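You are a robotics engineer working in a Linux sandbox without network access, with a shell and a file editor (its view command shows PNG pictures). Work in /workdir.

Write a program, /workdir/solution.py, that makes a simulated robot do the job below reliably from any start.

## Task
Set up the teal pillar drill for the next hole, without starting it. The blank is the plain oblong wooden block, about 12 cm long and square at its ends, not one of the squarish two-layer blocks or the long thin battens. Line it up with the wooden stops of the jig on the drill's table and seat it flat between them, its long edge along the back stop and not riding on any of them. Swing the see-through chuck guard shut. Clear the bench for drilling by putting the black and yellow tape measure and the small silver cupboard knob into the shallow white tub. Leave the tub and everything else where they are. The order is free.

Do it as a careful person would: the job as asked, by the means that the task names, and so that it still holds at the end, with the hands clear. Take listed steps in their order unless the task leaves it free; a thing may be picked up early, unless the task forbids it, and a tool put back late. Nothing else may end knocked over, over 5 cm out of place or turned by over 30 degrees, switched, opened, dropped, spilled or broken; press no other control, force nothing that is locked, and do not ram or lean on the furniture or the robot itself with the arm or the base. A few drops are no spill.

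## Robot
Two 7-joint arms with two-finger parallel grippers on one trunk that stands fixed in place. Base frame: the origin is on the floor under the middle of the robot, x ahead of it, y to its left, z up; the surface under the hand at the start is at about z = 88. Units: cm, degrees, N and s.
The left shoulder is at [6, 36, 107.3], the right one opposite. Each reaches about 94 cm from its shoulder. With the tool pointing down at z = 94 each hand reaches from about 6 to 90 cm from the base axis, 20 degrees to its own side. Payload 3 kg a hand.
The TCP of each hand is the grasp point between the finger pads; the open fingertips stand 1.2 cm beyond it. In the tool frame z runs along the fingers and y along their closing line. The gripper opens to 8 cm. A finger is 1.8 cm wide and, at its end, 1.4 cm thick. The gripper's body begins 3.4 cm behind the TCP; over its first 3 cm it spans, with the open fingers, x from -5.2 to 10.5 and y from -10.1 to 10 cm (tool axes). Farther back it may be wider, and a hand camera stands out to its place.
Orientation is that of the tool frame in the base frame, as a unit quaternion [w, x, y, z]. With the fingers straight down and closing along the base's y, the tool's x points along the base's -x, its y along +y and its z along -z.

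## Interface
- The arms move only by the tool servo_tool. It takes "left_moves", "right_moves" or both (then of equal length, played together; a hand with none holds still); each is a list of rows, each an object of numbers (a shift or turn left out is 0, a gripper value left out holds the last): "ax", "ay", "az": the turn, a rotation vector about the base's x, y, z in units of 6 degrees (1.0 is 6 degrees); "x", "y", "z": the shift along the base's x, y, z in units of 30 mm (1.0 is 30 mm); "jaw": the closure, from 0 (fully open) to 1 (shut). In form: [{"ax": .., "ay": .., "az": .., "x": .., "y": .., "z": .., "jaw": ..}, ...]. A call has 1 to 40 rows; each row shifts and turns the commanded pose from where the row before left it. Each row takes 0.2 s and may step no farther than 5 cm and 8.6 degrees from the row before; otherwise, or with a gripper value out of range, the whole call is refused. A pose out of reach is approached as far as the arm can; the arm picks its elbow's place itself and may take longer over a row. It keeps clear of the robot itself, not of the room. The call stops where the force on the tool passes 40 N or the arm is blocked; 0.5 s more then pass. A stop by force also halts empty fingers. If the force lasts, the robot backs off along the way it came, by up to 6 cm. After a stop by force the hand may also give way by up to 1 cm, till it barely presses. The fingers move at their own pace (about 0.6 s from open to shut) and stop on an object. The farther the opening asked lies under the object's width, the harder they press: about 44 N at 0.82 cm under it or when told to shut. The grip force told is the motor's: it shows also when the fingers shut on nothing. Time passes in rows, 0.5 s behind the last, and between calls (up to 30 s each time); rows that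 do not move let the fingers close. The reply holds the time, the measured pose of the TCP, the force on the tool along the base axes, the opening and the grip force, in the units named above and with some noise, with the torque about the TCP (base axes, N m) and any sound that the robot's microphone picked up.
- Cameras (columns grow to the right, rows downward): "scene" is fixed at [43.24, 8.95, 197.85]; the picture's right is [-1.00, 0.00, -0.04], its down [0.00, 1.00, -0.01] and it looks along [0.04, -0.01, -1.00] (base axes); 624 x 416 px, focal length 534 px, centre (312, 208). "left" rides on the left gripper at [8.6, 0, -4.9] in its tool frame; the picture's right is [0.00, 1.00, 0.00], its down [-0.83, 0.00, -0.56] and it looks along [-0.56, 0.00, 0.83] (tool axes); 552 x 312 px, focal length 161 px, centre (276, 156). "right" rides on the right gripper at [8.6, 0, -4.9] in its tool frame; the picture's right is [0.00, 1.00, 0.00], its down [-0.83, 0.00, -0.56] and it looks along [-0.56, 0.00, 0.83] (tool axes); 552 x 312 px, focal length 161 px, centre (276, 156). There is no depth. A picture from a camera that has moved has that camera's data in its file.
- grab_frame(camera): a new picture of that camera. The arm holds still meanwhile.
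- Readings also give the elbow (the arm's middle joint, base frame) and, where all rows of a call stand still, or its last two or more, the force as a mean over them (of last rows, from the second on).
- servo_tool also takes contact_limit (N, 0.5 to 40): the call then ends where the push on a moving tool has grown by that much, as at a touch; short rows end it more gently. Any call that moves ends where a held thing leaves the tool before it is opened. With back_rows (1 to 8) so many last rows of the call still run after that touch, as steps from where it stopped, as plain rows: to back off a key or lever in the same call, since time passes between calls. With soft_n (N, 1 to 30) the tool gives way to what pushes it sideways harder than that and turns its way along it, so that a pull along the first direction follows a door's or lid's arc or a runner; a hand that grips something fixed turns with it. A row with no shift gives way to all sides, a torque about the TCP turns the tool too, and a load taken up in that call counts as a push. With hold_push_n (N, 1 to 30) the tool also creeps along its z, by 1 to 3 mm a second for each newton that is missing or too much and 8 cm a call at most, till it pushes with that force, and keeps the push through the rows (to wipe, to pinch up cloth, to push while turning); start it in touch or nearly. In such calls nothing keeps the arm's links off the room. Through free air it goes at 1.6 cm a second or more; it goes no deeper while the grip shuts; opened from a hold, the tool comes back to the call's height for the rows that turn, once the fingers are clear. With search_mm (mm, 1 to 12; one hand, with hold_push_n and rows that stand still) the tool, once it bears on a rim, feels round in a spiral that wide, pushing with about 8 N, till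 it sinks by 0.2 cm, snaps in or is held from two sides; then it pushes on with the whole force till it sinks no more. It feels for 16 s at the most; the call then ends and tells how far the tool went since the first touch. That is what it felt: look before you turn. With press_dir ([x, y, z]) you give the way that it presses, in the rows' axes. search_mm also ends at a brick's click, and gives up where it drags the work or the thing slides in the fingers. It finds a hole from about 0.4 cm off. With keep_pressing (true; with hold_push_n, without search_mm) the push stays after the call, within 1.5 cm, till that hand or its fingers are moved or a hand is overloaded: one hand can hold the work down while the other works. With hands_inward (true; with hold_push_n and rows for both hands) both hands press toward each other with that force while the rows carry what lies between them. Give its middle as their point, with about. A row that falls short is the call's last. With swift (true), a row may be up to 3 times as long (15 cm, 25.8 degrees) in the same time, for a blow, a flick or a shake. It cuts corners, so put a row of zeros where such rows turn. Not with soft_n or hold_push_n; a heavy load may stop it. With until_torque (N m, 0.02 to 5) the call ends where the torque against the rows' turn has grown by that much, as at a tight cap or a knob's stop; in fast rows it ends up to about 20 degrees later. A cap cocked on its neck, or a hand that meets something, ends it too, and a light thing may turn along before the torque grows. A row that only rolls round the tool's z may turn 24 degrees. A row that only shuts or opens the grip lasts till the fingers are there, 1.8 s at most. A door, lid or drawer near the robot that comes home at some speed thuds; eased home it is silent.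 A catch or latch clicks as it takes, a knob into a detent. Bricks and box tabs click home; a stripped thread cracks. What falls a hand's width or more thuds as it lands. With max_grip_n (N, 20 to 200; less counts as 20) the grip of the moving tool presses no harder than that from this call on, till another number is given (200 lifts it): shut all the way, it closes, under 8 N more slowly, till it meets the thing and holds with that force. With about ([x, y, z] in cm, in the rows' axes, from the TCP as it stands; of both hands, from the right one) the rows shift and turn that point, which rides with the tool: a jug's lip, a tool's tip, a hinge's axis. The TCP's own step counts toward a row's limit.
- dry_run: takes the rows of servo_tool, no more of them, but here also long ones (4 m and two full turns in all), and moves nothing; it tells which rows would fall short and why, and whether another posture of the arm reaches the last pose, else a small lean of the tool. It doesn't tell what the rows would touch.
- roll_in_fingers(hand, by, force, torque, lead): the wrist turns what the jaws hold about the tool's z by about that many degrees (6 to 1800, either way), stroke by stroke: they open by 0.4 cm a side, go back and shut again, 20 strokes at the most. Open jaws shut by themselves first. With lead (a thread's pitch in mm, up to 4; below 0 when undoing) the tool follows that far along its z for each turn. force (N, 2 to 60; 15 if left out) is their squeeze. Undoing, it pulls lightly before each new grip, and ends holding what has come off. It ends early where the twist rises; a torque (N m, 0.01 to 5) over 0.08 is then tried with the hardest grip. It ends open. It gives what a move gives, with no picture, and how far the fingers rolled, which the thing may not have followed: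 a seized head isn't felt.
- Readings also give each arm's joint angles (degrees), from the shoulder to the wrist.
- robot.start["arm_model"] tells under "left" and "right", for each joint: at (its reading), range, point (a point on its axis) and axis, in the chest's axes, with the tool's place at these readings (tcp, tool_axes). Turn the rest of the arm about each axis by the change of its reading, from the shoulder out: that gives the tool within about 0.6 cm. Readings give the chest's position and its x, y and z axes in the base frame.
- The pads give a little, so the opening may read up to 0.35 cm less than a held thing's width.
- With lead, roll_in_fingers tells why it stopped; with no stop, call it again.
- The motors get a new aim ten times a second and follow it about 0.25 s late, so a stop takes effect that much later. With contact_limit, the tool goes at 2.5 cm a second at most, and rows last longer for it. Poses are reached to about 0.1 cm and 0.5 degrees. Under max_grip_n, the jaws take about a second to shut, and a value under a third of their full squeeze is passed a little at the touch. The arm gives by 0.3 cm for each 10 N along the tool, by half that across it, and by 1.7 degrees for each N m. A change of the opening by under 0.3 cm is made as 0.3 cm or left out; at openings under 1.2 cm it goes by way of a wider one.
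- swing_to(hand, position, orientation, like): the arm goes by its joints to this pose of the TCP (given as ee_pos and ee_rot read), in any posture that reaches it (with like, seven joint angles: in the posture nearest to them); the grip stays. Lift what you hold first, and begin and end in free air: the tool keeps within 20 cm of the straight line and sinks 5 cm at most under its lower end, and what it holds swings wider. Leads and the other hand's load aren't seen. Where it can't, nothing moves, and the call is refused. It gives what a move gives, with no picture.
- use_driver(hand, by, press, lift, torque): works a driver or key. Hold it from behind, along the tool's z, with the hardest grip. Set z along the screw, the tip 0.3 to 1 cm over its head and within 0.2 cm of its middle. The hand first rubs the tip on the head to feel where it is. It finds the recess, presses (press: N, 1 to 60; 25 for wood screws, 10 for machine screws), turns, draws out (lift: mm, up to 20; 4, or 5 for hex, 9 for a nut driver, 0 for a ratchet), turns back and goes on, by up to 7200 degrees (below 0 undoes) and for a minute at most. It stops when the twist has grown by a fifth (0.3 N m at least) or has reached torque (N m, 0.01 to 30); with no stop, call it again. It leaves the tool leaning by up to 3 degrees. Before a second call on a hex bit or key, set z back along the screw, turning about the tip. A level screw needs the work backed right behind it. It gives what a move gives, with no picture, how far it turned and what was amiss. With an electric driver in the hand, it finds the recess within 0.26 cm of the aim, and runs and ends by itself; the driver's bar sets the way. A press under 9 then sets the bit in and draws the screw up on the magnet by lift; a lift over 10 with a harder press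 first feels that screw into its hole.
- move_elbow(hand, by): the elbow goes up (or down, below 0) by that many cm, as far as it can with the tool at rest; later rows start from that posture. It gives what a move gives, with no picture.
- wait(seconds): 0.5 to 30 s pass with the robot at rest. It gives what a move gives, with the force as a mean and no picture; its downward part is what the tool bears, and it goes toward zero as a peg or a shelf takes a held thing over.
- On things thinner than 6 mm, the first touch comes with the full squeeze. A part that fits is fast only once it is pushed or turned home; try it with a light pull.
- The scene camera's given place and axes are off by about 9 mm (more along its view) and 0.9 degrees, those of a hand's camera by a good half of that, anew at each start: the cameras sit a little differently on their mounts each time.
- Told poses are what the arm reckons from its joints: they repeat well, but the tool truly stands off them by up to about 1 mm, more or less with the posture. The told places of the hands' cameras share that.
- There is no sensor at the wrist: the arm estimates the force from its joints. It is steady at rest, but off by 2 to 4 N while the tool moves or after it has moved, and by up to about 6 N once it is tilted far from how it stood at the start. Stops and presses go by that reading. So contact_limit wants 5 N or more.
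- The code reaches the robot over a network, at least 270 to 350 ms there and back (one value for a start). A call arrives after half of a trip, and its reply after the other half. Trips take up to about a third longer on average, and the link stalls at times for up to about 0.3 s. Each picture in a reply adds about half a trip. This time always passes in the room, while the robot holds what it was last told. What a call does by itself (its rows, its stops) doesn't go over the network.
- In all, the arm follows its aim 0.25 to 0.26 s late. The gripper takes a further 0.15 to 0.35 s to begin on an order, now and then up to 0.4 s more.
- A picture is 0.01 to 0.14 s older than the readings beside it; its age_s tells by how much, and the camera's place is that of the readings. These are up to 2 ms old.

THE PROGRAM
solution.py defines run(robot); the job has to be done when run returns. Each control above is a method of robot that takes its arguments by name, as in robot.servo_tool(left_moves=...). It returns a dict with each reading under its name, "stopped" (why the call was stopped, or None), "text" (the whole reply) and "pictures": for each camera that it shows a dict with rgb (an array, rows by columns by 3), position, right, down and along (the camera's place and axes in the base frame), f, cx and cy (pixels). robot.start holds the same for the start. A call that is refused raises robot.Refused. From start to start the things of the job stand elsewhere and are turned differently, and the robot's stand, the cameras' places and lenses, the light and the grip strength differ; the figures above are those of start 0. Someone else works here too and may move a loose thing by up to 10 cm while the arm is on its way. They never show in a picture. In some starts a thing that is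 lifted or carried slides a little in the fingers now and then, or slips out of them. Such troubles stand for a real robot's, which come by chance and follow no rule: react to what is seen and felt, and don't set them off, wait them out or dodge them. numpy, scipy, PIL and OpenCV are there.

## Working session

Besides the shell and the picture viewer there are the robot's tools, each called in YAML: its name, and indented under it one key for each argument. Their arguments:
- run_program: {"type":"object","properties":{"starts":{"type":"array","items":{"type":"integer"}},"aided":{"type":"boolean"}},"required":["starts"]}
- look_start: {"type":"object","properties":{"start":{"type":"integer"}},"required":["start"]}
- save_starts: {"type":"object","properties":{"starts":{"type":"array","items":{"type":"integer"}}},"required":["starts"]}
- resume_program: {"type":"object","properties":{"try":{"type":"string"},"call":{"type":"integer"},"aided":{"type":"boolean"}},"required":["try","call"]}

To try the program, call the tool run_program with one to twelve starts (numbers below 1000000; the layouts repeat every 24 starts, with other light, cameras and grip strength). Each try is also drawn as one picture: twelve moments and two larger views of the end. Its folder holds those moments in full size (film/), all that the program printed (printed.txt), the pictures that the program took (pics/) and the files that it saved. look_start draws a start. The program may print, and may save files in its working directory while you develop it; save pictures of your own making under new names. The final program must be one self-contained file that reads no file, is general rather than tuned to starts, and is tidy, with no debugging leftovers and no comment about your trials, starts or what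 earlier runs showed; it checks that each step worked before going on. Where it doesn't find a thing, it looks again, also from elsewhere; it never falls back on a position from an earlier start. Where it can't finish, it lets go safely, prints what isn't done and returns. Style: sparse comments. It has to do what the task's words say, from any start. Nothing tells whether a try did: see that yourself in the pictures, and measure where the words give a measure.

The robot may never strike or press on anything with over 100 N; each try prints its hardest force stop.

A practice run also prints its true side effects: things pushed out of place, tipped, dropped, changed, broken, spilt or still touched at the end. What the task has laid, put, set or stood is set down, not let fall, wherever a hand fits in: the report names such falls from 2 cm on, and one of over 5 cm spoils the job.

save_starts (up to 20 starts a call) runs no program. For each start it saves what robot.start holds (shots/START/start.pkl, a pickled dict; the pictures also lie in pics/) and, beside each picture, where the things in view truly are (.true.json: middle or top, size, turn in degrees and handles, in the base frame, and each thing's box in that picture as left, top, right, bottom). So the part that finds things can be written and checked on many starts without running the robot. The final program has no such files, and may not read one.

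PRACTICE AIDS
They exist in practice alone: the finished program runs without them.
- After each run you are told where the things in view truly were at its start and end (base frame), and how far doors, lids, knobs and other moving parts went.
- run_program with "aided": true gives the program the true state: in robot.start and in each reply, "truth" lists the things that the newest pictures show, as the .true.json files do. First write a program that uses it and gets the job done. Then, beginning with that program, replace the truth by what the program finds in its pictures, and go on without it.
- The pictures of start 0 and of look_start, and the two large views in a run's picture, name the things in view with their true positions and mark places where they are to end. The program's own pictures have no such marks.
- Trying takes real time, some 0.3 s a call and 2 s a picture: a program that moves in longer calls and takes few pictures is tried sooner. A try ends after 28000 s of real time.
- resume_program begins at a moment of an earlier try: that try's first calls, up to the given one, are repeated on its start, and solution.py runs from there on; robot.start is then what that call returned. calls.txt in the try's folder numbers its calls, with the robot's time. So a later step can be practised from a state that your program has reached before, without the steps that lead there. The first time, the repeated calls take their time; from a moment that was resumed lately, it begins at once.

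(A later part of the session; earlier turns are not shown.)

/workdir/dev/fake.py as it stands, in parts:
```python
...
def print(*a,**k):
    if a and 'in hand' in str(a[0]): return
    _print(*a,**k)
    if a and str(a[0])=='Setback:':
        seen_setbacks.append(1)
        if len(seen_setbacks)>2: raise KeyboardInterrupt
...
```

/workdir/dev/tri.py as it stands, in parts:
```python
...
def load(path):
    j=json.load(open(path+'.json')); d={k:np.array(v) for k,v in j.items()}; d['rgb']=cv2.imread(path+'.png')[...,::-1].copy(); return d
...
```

run_program:
  starts: [41,36,47,26,39,28]
  aided: true

```text
start 41: the program ran to its end; ended at 434 s after 176 calls; force stops 0; side effects: none; picture: runs/020_start41/film.png
truly, at the start (base frame, cm): fixing block middle [83.8, -15.3, 90.2], turned -97.0 degrees; drill jig top [86.0, 15.0, 102.0], turned -90.0 degrees; chuck guard middle [70.0, 21.7, 120.4], turned to 90.0 degrees (shut 0.0, open 100.0); tape measure middle [65.0, 13.1, 91.3], turned 180.0 degrees; shallow white tub middle [66.5, -28.6, 90.8], turned 96.0 degrees; cupboard knob middle [63.0, 18.3, 89.3], turned -174.0 degrees; drill start button middle [76.9, 17.2, 133.2], slid to -0.0 (shut 0.0, open 0.4); drill stop button middle [76.9, 12.8, 133.2], slid to -0.0 (shut 0.0, open 0.4); drill quill middle [86.0, 15.0, 128.3], slid to -0.0 (shut 0.0, open 6.5); drill chuck middle [86.0, 15.0, 120.4], turned to 0.0 degrees (shut 0.0, open 360.0); drill feed lever middle [86.2, 4.8, 138.2], turned to -0.0 degrees (shut 0.0, open 95.0)
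truly, at the end (base frame, cm): fixing block middle [86.1, 15.0, 104.2], turned -90.0 degrees; drill jig top [86.0, 15.0, 102.0], turned -90.0 degrees; chuck guard middle [79.5, 13.8, 120.4], turned to 0.0 degrees (shut 0.0, open 100.0); tape measure middle [67.7, -30.7, 91.7], turned 160.0 degrees; shallow white tub middle [66.5, -28.6, 90.8], turned 96.0 degrees; cupboard knob middle [66.0, -25.4, 89.7], turned -174.0 degrees
truly, parts that move: chuck guard turns from 0 (shut) to 100 (open) degrees: 90 at the start, 0 to 90 on the way, 0 at the end; drill start button slides from 0 (shut) to 4 (open) mm: -0 at the start, -0 to -0 on the way, -0 at the end; drill stop button slides from 0 (shut) to 4 (open) mm: -0 at the start, -0 to -0 on the way, -0 at the end; drill quill slides from 0 (shut) to 65 (open) mm: -0 at the start, -0 to -0 on the way, -0 at the end; drill chuck turns from 0 (shut) to 360 (open) degrees: 0 at the start, 0 to 0 on the way, 0 at the end; drill feed lever turns from 0 (shut) to 95 (open) degrees: -0 at the start, -0 to -0 on the way, -0 at the end; clamp ram slides from 0 (shut) to 70 (open) mm: -0 at the start, -0 to -0 on the way, -0 at the end; air clamp valve turns from 0 (shut) to 90 (open) degrees: -0 at the start, -0 to -0 on the way, -0 at the end
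Setback: the blank slipped out of the fingers
The drill is set up.

start 36: the program ran to its end; ended at 286 s after 122 calls; force stops 0; side effects: none; picture: runs/020_start36/film.png
truly, at the start (base frame, cm): fixing block middle [56.4, -12.8, 90.2], turned -99.0 degrees; drill jig top [86.0, 15.0, 102.0], turned -90.0 degrees; chuck guard middle [70.0, 21.7, 120.4], turned to 90.0 degrees (shut 0.0, open 100.0); tape measure middle [62.9, 9.7, 91.3], turned -158.0 degrees; shallow white tub middle [70.1, -19.7, 90.8], turned 74.0 degrees; cupboard knob middle [56.9, 18.2, 89.3], turned 14.0 degrees; drill start button middle [76.9, 17.2, 133.2], slid to -0.0 (shut 0.0, open 0.4); drill stop button middle [76.9, 12.8, 133.2], slid to -0.0 (shut 0.0, open 0.4); drill quill middle [86.0, 15.0, 128.3], slid to -0.0 (shut 0.0, open 6.5)
truly, at the end (base frame, cm): fixing block middle [86.1, 15.0, 104.2], turned -89.0 degrees; drill jig top [86.0, 15.0, 102.0], turned -90.0 degrees; chuck guard middle [79.5, 13.8, 120.4], turned to 0.0 degrees (shut 0.0, open 100.0); tape measure middle [72.2, -20.7, 91.7], turned -160.0 degrees; shallow white tub middle [70.1, -19.7, 90.8], turned 74.0 degrees; cupboard knob middle [66.7, -19.0, 89.7], turned 16.0 degrees
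truly, parts that move: chuck guard turns from 0 (shut) to 100 (open) degrees: 90 at the start, 0 to 90 on the way, 0 at the end; drill start button slides from 0 (shut) to 4 (open) mm: -0 at the start, -0 to -0 on the way, -0 at the end; drill stop button slides from 0 (shut) to 4 (open) mm: -0 at the start, -0 to -0 on the way, -0 at the end; drill quill slides from 0 (shut) to 65 (open) mm: -0 at the start, -0 to -0 on the way, -0 at the end; drill feed lever turns from 0 (shut) to 95 (open) degrees: -0 at the start, -0 to -0 on the way, -0 at the end; drill chuck turns from 0 (shut) to 360 (open) degrees: 0 at the start, 0 to 0 on the way, 0 at the end; drill speed dial turns from 0 (shut) to 90 (open) degrees: 0 at the start, 0 to 0 on the way, 0 at the end; air clamp valve turns from 0 (shut) to 90 (open) degrees: -0 at the start, -0 to -0 on the way, -0 at the end
The drill is set up.

start 47: the program ran to its end; ended at 371 s after 161 calls; force stops 0; side effects: none; picture: runs/020_start47/film.png
truly, at the start (base frame, cm): fixing block middle [56.7, -14.3, 90.2], turned -113.0 degrees; drill jig top [86.0, 15.0, 102.0], turned -90.0 degrees; chuck guard middle [70.0, 21.7, 120.4], turned to 90.0 degrees (shut 0.0, open 100.0); tape measure middle [69.1, -1.2, 91.3], turned -29.0 degrees; shallow white tub middle [87.1, -20.1, 90.8], turned -150.0 degrees; cupboard knob middle [63.3, 12.7, 89.3], turned -164.0 degrees; drill start button middle [76.9, 17.2, 133.2], slid to -0.0 (shut 0.0, open 0.4); drill stop button middle [76.9, 12.8, 133.2], slid to -0.0 (shut 0.0, open 0.4); drill quill middle [86.0, 15.0, 128.3], slid to -0.0 (shut 0.0, open 6.5); drill chuck middle [86.0, 15.0, 120.4], turned to 0.0 degrees (shut 0.0, open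 360.0); drill feed lever middle [86.2, 4.8, 138.2], turned to -0.0 degrees (shut 0.0, open 95.0)
truly, at the end (base frame, cm): fixing block middle [86.0, 15.1, 104.2], turned -90.0 degrees; drill jig top [86.0, 15.0, 102.0], turned -90.0 degrees; chuck guard middle [79.5, 13.8, 120.4], turned to 0.0 degrees (shut 0.0, open 100.0); tape measure middle [88.0, -22.3, 91.7], turned 20.0 degrees; shallow white tub middle [87.1, -20.1, 90.8], turned -150.0 degrees; cupboard knob middle [84.7, -19.2, 89.7], turned -163.0 degrees
truly, parts that move: chuck guard turns from 0 (shut) to 100 (open) degrees: 90 at the start, 0 to 90 on the way, 0 at the end; drill start button slides from 0 (shut) to 4 (open) mm: -0 at the start, -0 to -0 on the way, -0 at the end; drill stop button slides from 0 (shut) to 4 (open) mm: -0 at the start, -0 to -0 on the way, -0 at the end; drill quill slides from 0 (shut) to 65 (open) mm: -0 at the start, -0 to -0 on the way, -0 at the end; drill chuck turns from 0 (shut) to 360 (open) degrees: 0 at the start, 0 to 0 on the way, 0 at the end; drill feed lever turns from 0 (shut) to 95 (open) degrees: -0 at the start, -0 to -0 on the way, -0 at the end; clamp ram slides from 0 (shut) to 70 (open) mm: -0 at the start, -0 to -0 on the way, -0 at the end; air clamp valve turns from 0 (shut) to 90 (open) degrees: -0 at the start, -0 to -0 on the way, -0 at the end
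The drill is set up.

start 26: the program ran to its end; ended at 311 s after 130 calls; force stops 0; side effects: none; picture: runs/020_start26/film.png
truly, at the start (base frame, cm): fixing block middle [56.2, 52.1, 90.2], turned -165.0 degrees; drill jig top [50.2, 78.5, 102.0], turned -45.0 degrees; chuck guard middle [34.1, 71.9, 120.4], turned to 90.0 degrees (shut 0.0, open 100.0); tape measure middle [40.4, 60.7, 91.3], turned -159.0 degrees; shallow white tub middle [70.0, 45.3, 90.8], turned -130.0 degrees; cupboard knob middle [32.5, 62.0, 89.3], turned -96.0 degrees; drill stop button middle [45.3, 70.5, 133.2], slid to -0.0 (shut 0.0, open 0.4); drill start button middle [42.2, 73.6, 133.2], slid to -0.0 (shut 0.0, open 0.4); drill feed lever middle [57.6, 71.4, 138.2], turned to -0.0 degrees (shut 0.0, open 95.0); drill quill middle [50.2, 78.5, 128.3], slid to -0.0 (shut 0.0, open 6.5); drill chuck middle [50.2, 78.5, 120.4], turned to 0.0 degrees (shut 0.0, open 360.0)
truly, at the end (base frame, cm): fixing block middle [50.5, 78.5, 104.2], turned 135.0 degrees; drill jig top [50.2, 78.5, 102.0], turned -45.0 degrees; chuck guard middle [46.5, 73.0, 120.4], turned to 0.0 degrees (shut 0.0, open 100.0); tape measure middle [70.7, 43.6, 91.7], turned -160.0 degrees; shallow white tub middle [70.0, 45.3, 90.8], turned -130.0 degrees; cupboard knob middle [69.7, 48.7, 89.7], turned -120.0 degrees; drill stop button middle [45.3, 70.5, 133.2], slid to -0.0 (shut 0.0, open 0.4); drill start button middle [42.2, 73.6, 133.2], slid to -0.0 (shut 0.0, open 0.4); drill feed lever middle [57.6, 71.4, 138.2], turned to -0.0 degrees (shut 0.0, open 95.0); drill chuck middle [50.2, 78.5, 120.4], turned to 0.0 degrees (shut 0.0, open 360.0)
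truly, parts that move: chuck guard turns from 0 (shut) to 100 (open) degrees: 90 at the start, 0 to 90 on the way, 0 at the end; drill stop button slides from 0 (shut) to 4 (open) mm: -0 at the start, -0 to -0 on the way, -0 at the end; drill start button slides from 0 (shut) to 4 (open) mm: -0 at the start, -0 to -0 on the way, -0 at the end; drill feed lever turns from 0 (shut) to 95 (open) degrees: -0 at the start, -0 to -0 on the way, -0 at the end; drill quill slides from 0 (shut) to 65 (open) mm: -0 at the start, -0 to -0 on the way, -0 at the end; drill chuck turns from 0 (shut) to 360 (open) degrees: 0 at the start, 0 to 0 on the way, 0 at the end; first block hole bottom slides from 0 (shut) to 24 (open) mm: 0 at the start, 0 to 0 on the way, 0 at the end; air clamp valve turns from 0 (shut) to 90 (open) degrees: -0 at the start, -0 to -0 on the way, -0 at the end
! look 4: blank off 3.8
Setback: the blank is not where it was
! look 5: blank off 2.8
The drill is set up.

start 39: the program ran to its end; ended at 372 s after 160 calls; force stops 0; side effects: none; picture: runs/020_start39/film.png
truly, at the start (base frame, cm): fixing block middle [82.0, -5.0, 90.2], turned -26.0 degrees; drill jig top [81.0, 20.0, 102.0], turned -90.0 degrees; chuck guard middle [65.0, 26.6, 120.4], turned to 90.0 degrees (shut 0.0, open 100.0); tape measure middle [58.1, 6.4, 91.3], turned 72.0 degrees; shallow white tub middle [64.1, -29.5, 90.8], turned 106.0 degrees; cupboard knob middle [52.1, 14.2, 89.3], turned -58.0 degrees; drill start button middle [71.9, 22.2, 133.2], slid to -0.0 (shut 0.0, open 0.4); drill stop button middle [71.9, 17.8, 133.2], slid to -0.0 (shut 0.0, open 0.4); drill quill middle [81.0, 20.0, 128.3], slid to -0.0 (shut 0.0, open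 6.5); drill feed lever middle [81.2, 9.7, 138.2], turned to -0.0 degrees (shut 0.0, open 95.0); drill chuck middle [81.0, 20.0, 120.4], turned to 0.0 degrees (shut 0.0, open 360.0)
truly, at the end (base frame, cm): fixing block middle [81.2, 20.1, 104.2], turned -90.0 degrees; drill jig top [81.0, 20.0, 102.0], turned -90.0 degrees; chuck guard middle [74.5, 18.7, 120.4], turned to 0.0 degrees (shut 0.0, open 100.0); tape measure middle [62.4, -29.2, 91.7], turned 80.0 degrees; shallow white tub middle [64.1, -29.5, 90.8], turned 106.0 degrees; cupboard knob middle [67.5, -29.6, 89.7], turned -58.0 degrees
truly, parts that move: chuck guard turns from 0 (shut) to 100 (open) degrees: 90 at the start, 0 to 90 on the way, 0 at the end; drill start button slides from 0 (shut) to 4 (open) mm: -0 at the start, -0 to -0 on the way, -0 at the end; drill stop button slides from 0 (shut) to 4 (open) mm: -0 at the start, -0 to -0 on the way, -0 at the end; drill quill slides from 0 (shut) to 65 (open) mm: -0 at the start, -0 to -0 on the way, -0 at the end; drill feed lever turns from 0 (shut) to 95 (open) degrees: -0 at the start, -0 to -0 on the way, -0 at the end; drill chuck turns from 0 (shut) to 360 (open) degrees: 0 at the start, 0 to 0 on the way, 0 at the end; sanding disc turns from 0 (shut) to 360 (open) degrees: -0 at the start, -0 to -0 on the way, -0 at the end; air clamp valve turns from 0 (shut) to 90 (open) degrees: -0 at the start, -0 to -0 on the way, -0 at the end
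The drill is set up.

start 28: the program ran to its end; ended at 300 s after 130 calls; force stops 0; side effects: none; picture: runs/020_start28/film.png
truly, at the start (base frame, cm): fixing block middle [79.9, -7.9, 90.2], turned -114.0 degrees; drill jig top [81.0, 15.0, 102.0], turned -90.0 degrees; chuck guard middle [65.0, 21.6, 120.4], turned to 90.0 degrees (shut 0.0, open 100.0); tape measure middle [59.4, 13.4, 91.3], turned -113.0 degrees; shallow white tub middle [62.8, -24.0, 90.8], turned 88.0 degrees; cupboard knob middle [53.4, 23.0, 89.3], turned -96.0 degrees; drill start button middle [71.9, 17.2, 133.2], slid to -0.0 (shut 0.0, open 0.4); drill stop button middle [71.9, 12.8, 133.2], slid to -0.0 (shut 0.0, open 0.4); drill quill middle [81.0, 15.0, 128.3], slid to -0.0 (shut 0.0, open 6.5); drill feed lever middle [81.2, 4.7, 138.2], turned to -0.0 degrees (shut 0.0, open 95.0); drill chuck middle [81.0, 15.0, 120.4], turned to 0.0 degrees (shut 0.0, open 360.0); drill speed dial middle [87.0, 22.7, 133.5], turned to 0.0 degrees (shut 0.0, open 90.0)
truly, at the end (base frame, cm): fixing block middle [81.1, 14.9, 104.2], turned -90.0 degrees; drill jig top [81.0, 15.0, 102.0], turned -90.0 degrees; chuck guard middle [74.5, 13.7, 120.4], turned to 0.0 degrees (shut 0.0, open 100.0); tape measure middle [61.7, -22.7, 91.7], turned -140.0 degrees; shallow white tub middle [62.8, -24.0, 90.8], turned 88.0 degrees; cupboard knob middle [65.9, -25.2, 89.7], turned -95.0 degrees
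truly, parts that move: chuck guard turns from 0 (shut) to 100 (open) degrees: 90 at the start, 0 to 90 on the way, 0 at the end; drill start button slides from 0 (shut) to 4 (open) mm: -0 at the start, -0 to -0 on the way, -0 at the end; drill stop button slides from 0 (shut) to 4 (open) mm: -0 at the start, -0 to -0 on the way, -0 at the end; drill quill slides from 0 (shut) to 65 (open) mm: -0 at the start, -0 to -0 on the way, -0 at the end; drill feed lever turns from 0 (shut) to 95 (open) degrees: -0 at the start, -0 to -0 on the way, -0 at the end; drill chuck turns from 0 (shut) to 360 (open) degrees: 0 at the start, 0 to 0 on the way, 0 at the end; drill speed dial turns from 0 (shut) to 90 (open) degrees: 0 at the start, 0 to 0 on the way, 0 at the end; sanding disc turns from 0 (shut) to 360 (open) degrees: -0 at the start, -0 to -0 on the way, -0 at the end
The drill is set up.
```

```bash
cd /workdir; grep -v "swing \|^search\|^park" runs/020_start26/trace.txt | cut -c1-210 | sed -n 7,32p; python - <<'E'
import json
L=json.load(open('runs/020_start26/looks.json'))
for k in range(3,9):
    t=[x for x in L[k]['truth'] if x['name']=='fixing block']
    print(k,L[k]['pics'],[(x['centre'],x['yaw']) for x in t])
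E
ls runs/020_start26/pics | head -20
```

```text
nudge
plan blank
pick left blank
  [3] look ls fit 0.54,0.89 D[ 0.19 -0.07 -0.3 ] |blank a0.80 w0.9 e0.1 |tape a0.56 w0.3 e0.2 |knob a0.72 w0.7 e0.3 |tub a0.87 w0.8 e0.2 g90 1.4s
   15 servo l [-14.48 -22.86  99.79] w 8.01/0 F [2. 0. 0.] lim 14 rows 1  
   16 servo l [-14.55 -22.82  95.28] w 8.01/0 F [1. 2. 2.] lim 14 rows 3  
! look 4: blank off 3.8
  [4] look l fit 0.27 D[ 0.19 -0.07 -0.3 ] |blank a0.49 w0.9 e3.8 |tub a0.73 w0.5 e0.3 g90 0.9s
   18 servo l [-14.4  -22.78  99.83] w 8.01/0 F [1. 0. 1.] lim 14 rows 3  
Setback: the blank is not where it was
! look 5: blank off 2.8
  [5] look ls fit 0.56,0.89 D[ 0.19 -0.07 -0.3 ] |blank a0.61 w0.7 e2.8 |tape a0.51 w0.3 e0.2 |knob a0.72 w0.7 e0.3 |tub a0.85 w0.8 e0.3 g90 2.8s
nudge
plan blank
pick left blank
  [6] look ls fit 0.87,0.87 D[ 0.15 -0.04 -0.25] |blank a0.76 w0.9 e0.1 |tape a0.60 w0.6 e0.1 |knob a0.64 w0.4 e0.3 |tub a0.79 w0.6 e0.2 g90 1.4s
   24 servo l [-21.01 -18.5   99.79] w 8.01/0 F [0. 1. 1.] lim 14 rows 2  
   25 servo l [-20.98 -18.49  95.29] w 8.01/0 F [1. 2. 1.] lim 14 rows 3  
  [7] look l fit 0.97 D[ 0.16 -0.03 -0.25] |blank a0.74 w0.9 e0.1 |tape a0.70 w0.5 e0.3 g90 0.6s
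   27 servo l [-20.97 -18.39  95.32] w 8.01/0 F [2. 1. 1.] lim 14 rows 2  
   28 servo l [-21.05 -18.43  90.78] w 8.01/0 F [1. 2. 1.] lim 14 rows 4  
   29 servo l [-21.04 -18.42  90.78] w 4.40/31 F [1. 2. 1.] lim None rows 3  
   30 servo l [-21.01 -18.49  95.26] w 4.40/32 F [ 0.  1. -0.] lim None rows 6  
put left
  [8] look ls fit 1.00,0.87 D[ 0.15 -0.05 -0.19] |tape a0.59 w0.6 e0.1 |knob a0.72 w0.7 e0.3 |tub a0.76 w1.3 e0.2 g90 1.3s
   34 servo l [-23.99 -22.02  93.87] w 4.40/32 F [ 1. -1.  0.] lim 7 rows 3  
3 [[13, 'left'], [14, 'scene']] [([56.2, 52.1, 90.2], -165.0)]
4 [[17, 'left']] [([48.5, 50.7, 90.2], -165.0)]
5 [[19, 'left'], [20, 'scene']] [([48.5, 50.7, 90.2], -165.0)]
6 [[22, 'left'], [23, 'scene']] [([48.5, 50.7, 90.2], -165.0)]
7 [[26, 'left']] [([48.5, 50.7, 90.2], -165.0)]
8 [[32, 'left'], [33, 'scene']] [([48.8, 45.9, 94.2], 106.0)]
000_left.json
000_left.png
000_right.json
000_right.png
000_scene.json
000_scene.png
008_scene.json
008_scene.png
012_left.json
012_left.png
013_scene.json
013_scene.png
017_left.json
017_left.png
018_scene.json
018_scene.png
022_left.json
022_left.png
024_left.json
024_left.png
```

run_program:
  starts: [48,49,51,53,54,55,56,57,58,59,61,62]
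  aided: true

```text
start 48: the program did not end by itself; ended at 10 s after 2 calls; force stops 0; side effects: none; picture: runs/021_start48/film.png
truly, at the start (base frame, cm): fixing block middle [56.3, -2.2, 90.2], turned 45.0 degrees; drill jig top [76.0, 15.0, 102.0], turned -90.0 degrees; chuck guard middle [60.0, 21.6, 120.4], turned to 90.0 degrees (shut 0.0, open 100.0); tape measure middle [53.6, 11.9, 91.3], turned -70.0 degrees; shallow white tub middle [59.6, -22.1, 90.8], turned -9.0 degrees; cupboard knob middle [50.3, 26.1, 89.3], turned 32.0 degrees; drill start button middle [66.9, 17.2, 133.2], slid to -0.0 (shut 0.0, open 0.4); drill stop button middle [66.9, 12.8, 133.2], slid to -0.0 (shut 0.0, open 0.4); drill feed lever middle [76.2, 4.7, 138.2], turned to -0.0 degrees (shut 0.0, open 95.0); drill quill middle [76.0, 15.0, 128.3], slid to -0.0 (shut 0.0, open 6.5); drill chuck middle [76.0, 15.0, 120.4], turned to 0.0 degrees (shut 0.0, open 360.0)
truly, at the end (base frame, cm): fixing block middle [56.3, -2.2, 90.2], turned 45.0 degrees; drill jig top [76.0, 15.0, 102.0], turned -90.0 degrees; chuck guard middle [60.0, 21.6, 120.4], turned to 90.0 degrees (shut 0.0, open 100.0); tape measure middle [53.6, 11.9, 91.3], turned -70.0 degrees; shallow white tub middle [59.6, -22.1, 90.8], turned -9.0 degrees; cupboard knob middle [50.3, 26.1, 89.3], turned 32.0 degrees; drill start button middle [66.9, 17.2, 133.2], slid to -0.0 (shut 0.0, open 0.4); drill stop button middle [66.9, 12.8, 133.2], slid to -0.0 (shut 0.0, open 0.4); drill quill middle [76.0, 15.0, 128.3], slid to -0.0 (shut 0.0, open 6.5); drill chuck middle [76.0, 15.0, 120.4], turned to 0.0 degrees (shut 0.0, open 360.0); drill feed lever middle [76.2,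 4.7, 138.2], turned to -0.0 degrees (shut 0.0, open 95.0)
truly, parts that move: chuck guard turns from 0 (shut) to 100 (open) degrees: 90 at the start, 90 to 90 on the way, 90 at the end; drill start button slides from 0 (shut) to 4 (open) mm: -0 at the start, -0 to -0 on the way, -0 at the end; drill stop button slides from 0 (shut) to 4 (open) mm: -0 at the start, -0 to -0 on the way, -0 at the end; drill feed lever turns from 0 (shut) to 95 (open) degrees: -0 at the start, -0 to -0 on the way, -0 at the end; drill quill slides from 0 (shut) to 65 (open) mm: -0 at the start, -0 to -0 on the way, -0 at the end; drill chuck turns from 0 (shut) to 360 (open) degrees: 0 at the start, 0 to 0 on the way, 0 at the end

start 49: the program did not end by itself; ended at 0 s after 0 calls; force stops 0; side effects: none; picture: runs/021_start49/film.png
truly, at the start (base frame, cm): fixing block middle [77.1, -15.9, 90.2], turned -80.0 degrees; drill jig top [81.0, 10.0, 102.0], turned -90.0 degrees; chuck guard middle [65.0, 16.6, 120.4], turned to 90.0 degrees (shut 0.0, open 100.0); tape measure middle [57.3, -0.2, 91.3], turned 23.0 degrees; shallow white tub middle [59.3, -28.0, 90.8], turned -7.0 degrees; cupboard knob middle [55.5, 15.7, 89.3], turned -114.0 degrees; drill start button middle [71.9, 12.2, 133.2], slid to -0.0 (shut 0.0, open 0.4); drill stop button middle [71.9, 7.8, 133.2], slid to -0.0 (shut 0.0, open 0.4); drill quill middle [81.0, 10.0, 128.3], slid to -0.0 (shut 0.0, open 6.5); drill feed lever middle [81.2, -0.3, 138.2], turned to -0.0 degrees (shut 0.0, open 95.0); drill chuck middle [81.0, 10.0, 120.4], turned to 0.0 degrees (shut 0.0, open 360.0)
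truly, at the end (base frame, cm): fixing block middle [77.1, -15.9, 90.2], turned -80.0 degrees; drill jig top [81.0, 10.0, 102.0], turned -90.0 degrees; chuck guard middle [65.0, 16.6, 120.4], turned to 90.0 degrees (shut 0.0, open 100.0); tape measure middle [57.3, -0.2, 91.3], turned 23.0 degrees; shallow white tub middle [59.3, -28.0, 90.8], turned -7.0 degrees; cupboard knob middle [55.5, 15.7, 89.3], turned -114.0 degrees; drill start button middle [71.9, 12.2, 133.2], slid to -0.0 (shut 0.0, open 0.4); drill stop button middle [71.9, 7.8, 133.2], slid to -0.0 (shut 0.0, open 0.4); drill quill middle [81.0, 10.0, 128.3], slid to -0.0 (shut 0.0, open 6.5); drill feed lever middle [81.2, -0.3, 138.2], turned to -0.0 degrees (shut 0.0, open 95.0); drill chuck middle [81.0, 10.0, 120.4], turned to 0.0 degrees (shut 0.0, open 360.0)
truly, parts that move: chuck guard turns from 0 (shut) to 100 (open) degrees: 90 at the start, 90 to 90 on the way, 90 at the end; drill start button slides from 0 (shut) to 4 (open) mm: -0 at the start, -0 to -0 on the way, -0 at the end; drill stop button slides from 0 (shut) to 4 (open) mm: -0 at the start, -0 to -0 on the way, -0 at the end; drill quill slides from 0 (shut) to 65 (open) mm: -0 at the start, -0 to -0 on the way, -0 at the end; drill feed lever turns from 0 (shut) to 95 (open) degrees: -0 at the start, -0 to -0 on the way, -0 at the end; drill chuck turns from 0 (shut) to 360 (open) degrees: 0 at the start, 0 to 0 on the way, 0 at the end

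start 51: the program ran to its end; ended at 334 s after 141 calls; force stops 0; side effects: none; picture: runs/021_start51/film.png
truly, at the start (base frame, cm): fixing block middle [59.2, -17.3, 90.2], turned -11.0 degrees; drill jig top [92.6, -21.9, 102.0], turned -135.0 degrees; chuck guard middle [86.0, -5.9, 120.4], turned to 90.0 degrees (shut 0.0, open 100.0); tape measure middle [67.9, -11.6, 91.3], turned 3.0 degrees; shallow white tub middle [74.0, -49.5, 90.8], turned 129.0 degrees; cupboard knob middle [71.5, 0.6, 89.3], turned -180.0 degrees; drill feed lever middle [85.5, -29.3, 138.2], turned to -0.0 degrees (shut 0.0, open 95.0); drill stop button middle [84.7, -17.1, 133.2], slid to -0.0 (shut 0.0, open 0.4); drill start button middle [87.8, -13.9, 133.2], slid to -0.0 (shut 0.0, open 0.4); drill quill middle [92.6, -21.9, 128.3], slid to -0.0 (shut 0.0, open 6.5); drill chuck middle [92.6, -21.9, 120.4], turned to 0.0 degrees (shut 0.0, open 360.0)
truly, at the end (base frame, cm): fixing block middle [92.8, -22.1, 104.2], turned 45.0 degrees; drill jig top [92.6, -21.9, 102.0], turned -135.0 degrees; chuck guard middle [87.2, -18.2, 120.4], turned to 0.0 degrees (shut 0.0, open 100.0); tape measure middle [72.8, -50.8, 91.7], turned 0.0 degrees; shallow white tub middle [74.0, -49.5, 90.8], turned 129.0 degrees; cupboard knob middle [73.3, -45.9, 89.7], turned 174.0 degrees; sanding disc middle [32.1, -81.6, 108.0], turned to -0.0 degrees (shut 0.0, open 360.0)
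truly, parts that move: chuck guard turns from 0 (shut) to 100 (open) degrees: 90 at the start, 0 to 90 on the way, 0 at the end; drill feed lever turns from 0 (shut) to 95 (open) degrees: -0 at the start, -0 to -0 on the way, -0 at the end; drill stop button slides from 0 (shut) to 4 (open) mm: -0 at the start, -0 to -0 on the way, -0 at the end; drill start button slides from 0 (shut) to 4 (open) mm: -0 at the start, -0 to -0 on the way, -0 at the end; drill quill slides from 0 (shut) to 65 (open) mm: -0 at the start, -0 to -0 on the way, -0 at the end; drill chuck turns from 0 (shut) to 360 (open) degrees: 0 at the start, 0 to 0 on the way, 0 at the end; sanding disc turns from 0 (shut) to 360 (open) degrees: -0 at the start, -0 to -0 on the way, -0 at the end; first block hole bottom slides from 0 (shut) to 24 (open) mm: 0 at the start, 0 to 0 on the way, 0 at the end
The drill is set up.

start 53: the program ran to its end; ended at 457 s after 178 calls; force stops 0; side effects: none; picture: runs/021_start53/film.png
truly, at the start (base frame, cm): fixing block middle [79.8, -13.1, 90.2], turned -166.0 degrees; drill jig top [81.0, 15.0, 102.0], turned -90.0 degrees; chuck guard middle [65.0, 21.6, 120.4], turned to 90.0 degrees (shut 0.0, open 100.0); tape measure middle [58.3, 6.2, 91.3], turned 140.0 degrees; shallow white tub middle [61.4, -35.2, 90.8], turned -82.0 degrees; cupboard knob middle [51.2, 9.3, 89.3], turned 165.0 degrees; drill start button middle [71.9, 17.2, 133.2], slid to -0.0 (shut 0.0, open 0.4); drill stop button middle [71.9, 12.8, 133.2], slid to -0.0 (shut 0.0, open 0.4); drill quill middle [81.0, 15.0, 128.3], slid to -0.0 (shut 0.0, open 6.5); drill chuck middle [81.0, 15.0, 120.4], turned to 0.0 degrees (shut 0.0, open 360.0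)
truly, at the end (base frame, cm): fixing block middle [81.1, 14.9, 104.2], turned -90.0 degrees; drill jig top [81.0, 15.0, 102.0], turned -90.0 degrees; chuck guard middle [74.5, 13.7, 120.4], turned to 0.0 degrees (shut 0.0, open 100.0); tape measure middle [63.6, -34.4, 91.7], turned 100.0 degrees; shallow white tub middle [61.4, -35.2, 90.8], turned -82.0 degrees; cupboard knob middle [58.9, -34.9, 89.7], turned 146.0 degrees
truly, parts that move: chuck guard turns from 0 (shut) to 100 (open) degrees: 90 at the start, 0 to 90 on the way, 0 at the end; drill start button slides from 0 (shut) to 4 (open) mm: -0 at the start, -0 to -0 on the way, -0 at the end; drill stop button slides from 0 (shut) to 4 (open) mm: -0 at the start, -0 to -0 on the way, -0 at the end; drill quill slides from 0 (shut) to 65 (open) mm: -0 at the start, -0 to -0 on the way, -0 at the end; drill chuck turns from 0 (shut) to 360 (open) degrees: 0 at the start, 0 to 0 on the way, 0 at the end; clamp ram slides from 0 (shut) to 70 (open) mm: -0 at the start, -0 to -0 on the way, -0 at the end; air clamp valve turns from 0 (shut) to 90 (open) degrees: -0 at the start, -0 to -0 on the way, -0 at the end; sanding disc turns from 0 (shut) to 360 (open) degrees: -0 at the start, -0 to -0 on the way, -0 at the end
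Setback: the blank is not where it was
Setback: the blank has shifted too far in the fingers
The drill is set up.

start 54: the program ran to its end; ended at 392 s after 154 calls; force stops 0; side effects: none; picture: runs/021_start54/film.png
truly, at the start (base frame, cm): fixing block middle [81.2, -9.3, 90.2], turned -97.0 degrees; drill jig top [86.0, 15.0, 102.0], turned -90.0 degrees; chuck guard middle [70.0, 21.7, 120.4], turned to 90.0 degrees (shut 0.0, open 100.0); tape measure middle [66.0, 11.8, 91.3], turned -157.0 degrees; shallow white tub middle [71.0, -26.6, 90.8], turned 180.0 degrees; cupboard knob middle [58.0, 20.0, 89.3], turned -119.0 degrees; drill start button middle [76.9, 17.2, 133.2], slid to -0.0 (shut 0.0, open 0.4); drill stop button middle [76.9, 12.8, 133.2], slid to -0.0 (shut 0.0, open 0.4); drill feed lever middle [86.2, 4.8, 138.2], turned to -0.0 degrees (shut 0.0, open 95.0)
truly, at the end (base frame, cm): fixing block middle [86.2, 15.1, 104.2], turned -90.0 degrees; drill jig top [86.0, 15.0, 102.0], turned -90.0 degrees; chuck guard middle [79.5, 13.8, 120.4], turned to 0.0 degrees (shut 0.0, open 100.0); tape measure middle [70.1, -25.2, 91.7], turned -140.0 degrees; shallow white tub middle [71.0, -26.6, 90.8], turned 180.0 degrees; cupboard knob middle [74.4, -27.8, 89.7], turned -119.0 degrees
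truly, parts that move: chuck guard turns from 0 (shut) to 100 (open) degrees: 90 at the start, 0 to 90 on the way, 0 at the end; drill start button slides from 0 (shut) to 4 (open) mm: -0 at the start, -0 to -0 on the way, -0 at the end; drill stop button slides from 0 (shut) to 4 (open) mm: -0 at the start, -0 to -0 on the way, -0 at the end; drill feed lever turns from 0 (shut) to 95 (open) degrees: -0 at the start, -0 to -0 on the way, -0 at the end; drill chuck turns from 0 (shut) to 360 (open) degrees: 0 at the start, 0 to 0 on the way, 0 at the end; drill quill slides from 0 (shut) to 65 (open) mm: -0 at the start, -0 to -0 on the way, -0 at the end; air clamp valve turns from 0 (shut) to 90 (open) degrees: -0 at the start, -0 to -0 on the way, -0 at the end; clamp ram slides from 0 (shut) to 70 (open) mm: -0 at the start, -0 to -0 on the way, -0 at the end
The drill is set up.

start 55: the program ran to its end; ended at 364 s after 148 calls; force stops 0; side effects: none; picture: runs/021_start55/film.png
truly, at the start (base frame, cm): fixing block middle [67.3, -9.0, 90.2], turned -153.0 degrees; drill jig top [76.0, 15.0, 102.0], turned -90.0 degrees; chuck guard middle [60.0, 21.7, 120.4], turned to 90.0 degrees (shut 0.0, open 100.0); tape measure middle [57.4, 10.0, 91.3], turned -20.0 degrees; shallow white tub middle [60.0, -26.5, 90.8], turned 58.0 degrees; cupboard knob middle [52.8, 18.6, 89.3], turned 150.0 degrees; drill start button middle [66.9, 17.2, 133.2], slid to -0.0 (shut 0.0, open 0.4); drill stop button middle [66.9, 12.8, 133.2], slid to -0.0 (shut 0.0, open 0.4); drill feed lever middle [76.2, 4.8, 138.2], turned to -0.0 degrees (shut 0.0, open 95.0); drill quill middle [76.0, 15.0, 128.3], slid to -0.0 (shut 0.0, open 6.5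); drill chuck middle [76.0, 15.0, 120.4], turned to 0.0 degrees (shut 0.0, open 360.0)
truly, at the end (base frame, cm): fixing block middle [76.2, 15.1, 104.2], turned -90.0 degrees; drill jig top [76.0, 15.0, 102.0], turned -90.0 degrees; chuck guard middle [69.5, 13.8, 120.4], turned to 0.0 degrees (shut 0.0, open 100.0); tape measure middle [61.8, -28.1, 91.7], turned 1.0 degrees; shallow white tub middle [60.0, -26.5, 90.8], turned 58.0 degrees; cupboard knob middle [57.5, -24.2, 89.7], turned 150.0 degrees
truly, parts that move: chuck guard turns from 0 (shut) to 100 (open) degrees: 90 at the start, 0 to 90 on the way, 0 at the end; drill start button slides from 0 (shut) to 4 (open) mm: -0 at the start, -0 to -0 on the way, -0 at the end; drill stop button slides from 0 (shut) to 4 (open) mm: -0 at the start, -0 to -0 on the way, -0 at the end; drill feed lever turns from 0 (shut) to 95 (open) degrees: -0 at the start, -0 to -0 on the way, -0 at the end; drill quill slides from 0 (shut) to 65 (open) mm: -0 at the start, -0 to -0 on the way, -0 at the end; drill chuck turns from 0 (shut) to 360 (open) degrees: 0 at the start, 0 to 0 on the way, 0 at the end; clamp ram slides from 0 (shut) to 70 (open) mm: -0 at the start, -0 to -0 on the way, -0 at the end; sanding disc turns from 0 (shut) to 360 (open) degrees: -0 at the start, -0 to -0 on the way, -0 at the end
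The drill is set up.

start 56: the program ran to its end; ended at 508 s after 182 calls; force stops 0; side effects: none; picture: runs/021_start56/film.png
truly, at the start (base frame, cm): fixing block middle [77.1, -7.9, 90.2], turned 121.0 degrees; drill jig top [76.0, 15.0, 102.0], turned -90.0 degrees; chuck guard middle [60.0, 21.7, 120.4], turned to 90.0 degrees (shut 0.0, open 100.0); tape measure middle [51.5, 15.6, 91.3], turned -91.0 degrees; shallow white tub middle [53.9, -18.6, 90.8], turned 179.0 degrees; cupboard knob middle [46.5, 22.2, 89.3], turned 108.0 degrees; drill start button middle [66.9, 17.2, 133.2], slid to -0.0 (shut 0.0, open 0.4); drill stop button middle [66.9, 12.8, 133.2], slid to -0.0 (shut 0.0, open 0.4); drill feed lever middle [76.2, 4.8, 138.2], turned to -0.0 degrees (shut 0.0, open 95.0); drill speed dial middle [82.0, 22.7, 133.5], turned to 0.0 degrees (shut 0.0, open 90.0); drill chuck middle [76.0, 15.0, 120.4], turned to 0.0 degrees (shut 0.0, open 360.0)
truly, at the end (base frame, cm): fixing block middle [76.2, 14.9, 104.2], turned 90.0 degrees; drill jig top [76.0, 15.0, 102.0], turned -90.0 degrees; chuck guard middle [69.5, 13.8, 120.4], turned to 0.0 degrees (shut 0.0, open 100.0); tape measure middle [52.4, -18.1, 91.7], turned -100.0 degrees; shallow white tub middle [53.9, -18.6, 90.8], turned 179.0 degrees; cupboard knob middle [57.5, -18.1, 89.7], turned 113.0 degrees
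truly, parts that move: chuck guard turns from 0 (shut) to 100 (open) degrees: 90 at the start, 0 to 90 on the way, 0 at the end; drill start button slides from 0 (shut) to 4 (open) mm: -0 at the start, -0 to -0 on the way, -0 at the end; drill stop button slides from 0 (shut) to 4 (open) mm: -0 at the start, -0 to -0 on the way, -0 at the end; drill feed lever turns from 0 (shut) to 95 (open) degrees: -0 at the start, -0 to -0 on the way, -0 at the end; drill speed dial turns from 0 (shut) to 90 (open) degrees: 0 at the start, 0 to 0 on the way, 0 at the end; drill chuck turns from 0 (shut) to 360 (open) degrees: 0 at the start, 0 to 0 on the way, 0 at the end; sanding disc turns from 0 (shut) to 360 (open) degrees: -0 at the start, -0 to -0 on the way, -0 at the end; clamp ram slides from 0 (shut) to 70 (open) mm: -0 at the start, -0 to -0 on the way, -0 at the end
Setback: the blank is not where it was
The drill is set up.

start 57: the program did not end by itself; ended at 45 s after 19 calls; force stops 0; side effects: none; picture: runs/021_start57/film.png
truly, at the start (base frame, cm): fixing block middle [50.1, -68.1, 90.2], turned -98.0 degrees; drill jig top [71.4, -57.3, 102.0], turned -135.0 degrees; chuck guard middle [64.8, -41.2, 120.4], turned to 90.0 degrees (shut 0.0, open 100.0); tape measure middle [47.0, -50.2, 91.3], turned -52.0 degrees; shallow white tub middle [36.9, -80.0, 90.8], turned -34.0 degrees; cupboard knob middle [50.2, -38.6, 89.3], turned 101.0 degrees; drill stop button middle [63.4, -52.4, 133.2], slid to -0.0 (shut 0.0, open 0.4); drill start button middle [66.6, -49.3, 133.2], slid to -0.0 (shut 0.0, open 0.4); drill feed lever middle [64.3, -64.6, 138.2], turned to -0.0 degrees (shut 0.0, open 95.0); drill quill middle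 [71.4, -57.3, 128.3], slid to -0.0 (shut 0.0, open 6.5); drill chuck middle [71.4, -57.3, 120.4], turned to 0.0 degrees (shut 0.0, open 360.0); drill speed dial middle [81.1, -56.1, 133.5], turned to 0.0 degrees (shut 0.0, open 90.0)
truly, at the end (base frame, cm): fixing block middle [50.1, -68.1, 90.2], turned -98.0 degrees; drill jig top [71.4, -57.3, 102.0], turned -135.0 degrees; chuck guard middle [64.8, -41.2, 120.4], turned to 90.0 degrees (shut 0.0, open 100.0); tape measure middle [47.0, -50.2, 91.3], turned -52.0 degrees; shallow white tub middle [36.9, -80.0, 90.8], turned -34.0 degrees; cupboard knob middle [50.2, -38.6, 89.3], turned 101.0 degrees; drill stop button middle [63.4, -52.4, 133.2], slid to -0.0 (shut 0.0, open 0.4); drill start button middle [66.6, -49.3, 133.2], slid to -0.0 (shut 0.0, open 0.4); drill chuck middle [71.4, -57.3, 120.4], turned to 0.0 degrees (shut 0.0, open 360.0); drill quill middle [71.4, -57.3, 128.3], slid to -0.0 (shut 0.0, open 6.5); drill feed lever middle [64.3, -64.6, 138.2], turned to -0.0 degrees (shut 0.0, open 95.0)
truly, parts that move: chuck guard turns from 0 (shut) to 100 (open) degrees: 90 at the start, 90 to 90 on the way, 90 at the end; drill stop button slides from 0 (shut) to 4 (open) mm: -0 at the start, -0 to -0 on the way, -0 at the end; drill start button slides from 0 (shut) to 4 (open) mm: -0 at the start, -0 to -0 on the way, -0 at the end; drill feed lever turns from 0 (shut) to 95 (open) degrees: -0 at the start, -0 to -0 on the way, -0 at the end; drill quill slides from 0 (shut) to 65 (open) mm: -0 at the start, -0 to -0 on the way, -0 at the end; drill chuck turns from 0 (shut) to 360 (open) degrees: 0 at the start, 0 to 0 on the way, 0 at the end; drill speed dial turns from 0 (shut) to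 90 (open) degrees: 0 at the start, 0 to 0 on the way, 0 at the end; clamp ram slides from 0 (shut) to 70 (open) mm: -0 at the start, -0 to -0 on the way, -0 at the end

start 58: the program ran to its end; ended at 353 s after 146 calls; force stops 0; side effects: none; picture: runs/021_start58/film.png
truly, at the start (base frame, cm): fixing block middle [67.3, -4.0, 90.2], turned 23.0 degrees; drill jig top [76.0, 15.0, 102.0], turned -90.0 degrees; chuck guard middle [60.0, 21.7, 120.4], turned to 90.0 degrees (shut 0.0, open 100.0); tape measure middle [53.1, 1.1, 91.3], turned -44.0 degrees; shallow white tub middle [77.1, -22.5, 90.8], turned 70.0 degrees; cupboard knob middle [51.2, 11.8, 89.3], turned 130.0 degrees; drill start button middle [66.9, 17.2, 133.2], slid to -0.0 (shut 0.0, open 0.4); drill stop button middle [66.9, 12.8, 133.2], slid to -0.0 (shut 0.0, open 0.4); drill quill middle [76.0, 15.0, 128.3], slid to -0.0 (shut 0.0, open 6.5); drill chuck middle [76.0, 15.0, 120.4], turned to 0.0 degrees (shut 0.0, open 360.0)
truly, at the end (base frame, cm): fixing block middle [76.2, 15.0, 104.2], turned 90.0 degrees; drill jig top [76.0, 15.0, 102.0], turned -90.0 degrees; chuck guard middle [69.5, 13.8, 120.4], turned to 0.0 degrees (shut 0.0, open 100.0); tape measure middle [78.1, -23.9, 91.7], turned -100.0 degrees; shallow white tub middle [77.1, -22.5, 90.8], turned 70.0 degrees; cupboard knob middle [74.4, -20.2, 89.7], turned 131.0 degrees
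truly, parts that move: chuck guard turns from 0 (shut) to 100 (open) degrees: 90 at the start, 0 to 90 on the way, 0 at the end; drill start button slides from 0 (shut) to 4 (open) mm: -0 at the start, -0 to -0 on the way, -0 at the end; drill stop button slides from 0 (shut) to 4 (open) mm: -0 at the start, -0 to -0 on the way, -0 at the end; drill quill slides from 0 (shut) to 65 (open) mm: -0 at the start, -0 to -0 on the way, -0 at the end; drill chuck turns from 0 (shut) to 360 (open) degrees: 0 at the start, 0 to 0 on the way, 0 at the end; sanding disc turns from 0 (shut) to 360 (open) degrees: -0 at the start, -0 to -0 on the way, -0 at the end; clamp ram slides from 0 (shut) to 70 (open) mm: -0 at the start, -0 to -0 on the way, -0 at the end; air clamp valve turns from 0 (shut) to 90 (open) degrees: -0 at the start, -0 to -0 on the way, -0 at the end
The drill is set up.

start 59: the program ran to its end; ended at 394 s after 157 calls; force stops 0; side effects: none; picture: runs/021_start59/film.png
truly, at the start (base frame, cm): fixing block middle [78.3, -30.1, 90.2], turned 1.0 degrees; drill jig top [92.6, -14.9, 102.0], turned -135.0 degrees; chuck guard middle [86.0, 1.2, 120.4], turned to 90.0 degrees (shut 0.0, open 100.0); tape measure middle [70.3, -9.9, 91.3], turned -140.0 degrees; shallow white tub middle [68.7, -43.3, 90.8], turned 33.0 degrees; cupboard knob middle [64.4, -0.2, 89.3], turned 13.0 degrees; drill feed lever middle [85.5, -22.2, 138.2], turned to -0.0 degrees (shut 0.0, open 95.0); drill stop button middle [84.7, -10.0, 133.2], slid to -0.0 (shut 0.0, open 0.4); drill start button middle [87.8, -6.9, 133.2], slid to -0.0 (shut 0.0, open 0.4)
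truly, at the end (base frame, cm): fixing block middle [92.9, -14.8, 104.2], turned 45.0 degrees; drill jig top [92.6, -14.9, 102.0], turned -135.0 degrees; chuck guard middle [87.2, -11.1, 120.4], turned to 0.0 degrees (shut 0.0, open 100.0); tape measure middle [69.4, -44.7, 91.7], turned -160.0 degrees; shallow white tub middle [68.7, -43.3, 90.8], turned 33.0 degrees; cupboard knob middle [68.0, -39.8, 89.7], turned -25.0 degrees; drill feed lever middle [85.5, -22.2, 138.2], turned to -0.0 degrees (shut 0.0, open 95.0)
truly, parts that move: chuck guard turns from 0 (shut) to 100 (open) degrees: 90 at the start, 0 to 90 on the way, 0 at the end; drill feed lever turns from 0 (shut) to 95 (open) degrees: -0 at the start, -0 to -0 on the way, -0 at the end; drill stop button slides from 0 (shut) to 4 (open) mm: -0 at the start, -0 to -0 on the way, -0 at the end; drill start button slides from 0 (shut) to 4 (open) mm: -0 at the start, -0 to -0 on the way, -0 at the end; drill quill slides from 0 (shut) to 65 (open) mm: -0 at the start, -0 to -0 on the way, -0 at the end; drill chuck turns from 0 (shut) to 360 (open) degrees: 0 at the start, 0 to 0 on the way, 0 at the end; first block hole bottom slides from 0 (shut) to 24 (open) mm: 0 at the start, 0 to 0 on the way, 0 at the end; air clamp valve turns from 0 (shut) to 90 (open) degrees: -0 at the start, -0 to -0 on the way, -0 at the end
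Setback: the knob slipped out of the fingers
The drill is set up.

start 61: the program ran to its end; ended at 373 s after 150 calls; force stops 0; side effects: none; picture: runs/021_start61/film.png
truly, at the start (base frame, cm): fixing block middle [69.1, -13.2, 90.2], turned 90.0 degrees; drill jig top [81.0, 15.0, 102.0], turned -90.0 degrees; chuck guard middle [65.0, 21.7, 120.4], turned to 90.0 degrees (shut 0.0, open 100.0); tape measure middle [57.3, -2.3, 91.3], turned -173.0 degrees; shallow white tub middle [60.4, -38.7, 90.8], turned -25.0 degrees; cupboard knob middle [51.7, 3.1, 89.3], turned 79.0 degrees; drill start button middle [71.9, 17.2, 133.2], slid to -0.0 (shut 0.0, open 0.4); drill stop button middle [71.9, 12.8, 133.2], slid to -0.0 (shut 0.0, open 0.4); drill quill middle [81.0, 15.0, 128.3], slid to -0.0 (shut 0.0, open 6.5); drill chuck middle [81.0, 15.0, 120.4], turned to 0.0 degrees (shut 0.0, open 360.0); drill feed lever middle [81.2, 4.8, 138.2], turned to -0.0 degrees (shut 0.0, open 95.0)
truly, at the end (base frame, cm): fixing block middle [81.1, 14.8, 104.2], turned 90.0 degrees; drill jig top [81.0, 15.0, 102.0], turned -90.0 degrees; chuck guard middle [74.5, 13.8, 120.4], turned to 0.0 degrees (shut 0.0, open 100.0); tape measure middle [60.5, -40.4, 91.7], turned -180.0 degrees; shallow white tub middle [60.4, -38.7, 90.8], turned -25.0 degrees; cupboard knob middle [61.1, -35.5, 89.7], turned 102.0 degrees
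truly, parts that move: chuck guard turns from 0 (shut) to 100 (open) degrees: 90 at the start, 0 to 90 on the way, 0 at the end; drill start button slides from 0 (shut) to 4 (open) mm: -0 at the start, -0 to -0 on the way, -0 at the end; drill stop button slides from 0 (shut) to 4 (open) mm: -0 at the start, -0 to -0 on the way, -0 at the end; drill quill slides from 0 (shut) to 65 (open) mm: -0 at the start, -0 to -0 on the way, -0 at the end; drill chuck turns from 0 (shut) to 360 (open) degrees: 0 at the start, 0 to 0 on the way, 0 at the end; drill feed lever turns from 0 (shut) to 95 (open) degrees: -0 at the start, -0 to -0 on the way, -0 at the end; clamp ram slides from 0 (shut) to 70 (open) mm: -0 at the start, -0 to -0 on the way, -0 at the end; sanding disc turns from 0 (shut) to 360 (open) degrees: -0 at the start, -0 to -0 on the way, -0 at the end
Setback: the blank is not where it was
Setback: the knob slipped out of the fingers
The drill is set up.

start 62: the program did not end by itself; ended at 55 s after 24 calls; force stops 0; side effects: none; picture: runs/021_start62/film.png
truly, at the start (base frame, cm): fixing block middle [60.7, 52.8, 90.2], turned 122.0 degrees; drill jig top [50.2, 71.4, 102.0], turned -45.0 degrees; chuck guard middle [34.1, 64.8, 120.4], turned to 90.0 degrees (shut 0.0, open 100.0); tape measure middle [38.9, 49.3, 91.3], turned -164.0 degrees; shallow white tub middle [63.6, 31.3, 90.8], turned 56.0 degrees; cupboard knob middle [25.4, 55.5, 89.3], turned 140.0 degrees; drill stop button middle [45.3, 63.4, 133.2], slid to -0.0 (shut 0.0, open 0.4); drill start button middle [42.2, 66.6, 133.2], slid to -0.0 (shut 0.0, open 0.4); drill feed lever middle [57.6, 64.3, 138.2], turned to -0.0 degrees (shut 0.0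, open 95.0); drill quill middle [50.2, 71.4, 128.3], slid to -0.0 (shut 0.0, open 6.5); drill chuck middle [50.2, 71.4, 120.4], turned to 0.0 degrees (shut 0.0, open 360.0)
truly, at the end (base frame, cm): fixing block middle [60.7, 52.8, 90.2], turned 122.0 degrees; drill jig top [50.2, 71.4, 102.0], turned -45.0 degrees; chuck guard middle [34.1, 64.8, 120.4], turned to 90.0 degrees (shut 0.0, open 100.0); tape measure middle [38.9, 49.3, 91.3], turned -164.0 degrees; shallow white tub middle [63.6, 31.3, 90.8], turned 56.0 degrees; cupboard knob middle [25.4, 55.5, 89.3], turned 140.0 degrees; drill chuck middle [50.2, 71.4, 120.4], turned to 0.0 degrees (shut 0.0, open 360.0); drill stop button middle [45.3, 63.4, 133.2], slid to -0.0 (shut 0.0, open 0.4); drill start button middle [42.2, 66.6, 133.2], slid to -0.0 (shut 0.0, open 0.4); drill feed lever middle [57.6, 64.3, 138.2], turned to -0.0 degrees (shut 0.0, open 95.0)
truly, parts that move: chuck guard turns from 0 (shut) to 100 (open) degrees: 90 at the start, 90 to 90 on the way, 90 at the end; drill stop button slides from 0 (shut) to 4 (open) mm: -0 at the start, -0 to -0 on the way, -0 at the end; drill start button slides from 0 (shut) to 4 (open) mm: -0 at the start, -0 to -0 on the way, -0 at the end; drill feed lever turns from 0 (shut) to 95 (open) degrees: -0 at the start, -0 to -0 on the way, -0 at the end; drill quill slides from 0 (shut) to 65 (open) mm: -0 at the start, -0 to -0 on the way, -0 at the end; drill chuck turns from 0 (shut) to 360 (open) degrees: 0 at the start, 0 to 0 on the way, 0 at the end; drill speed dial turns from 0 (shut) to 90 (open) degrees: 0 at the start, 0 to 0 on the way, 0 at the end; clamp ram slides from 0 (shut) to 70 (open) mm: -0 at the start, -0 to -0 on the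 way, -0 at the end
```

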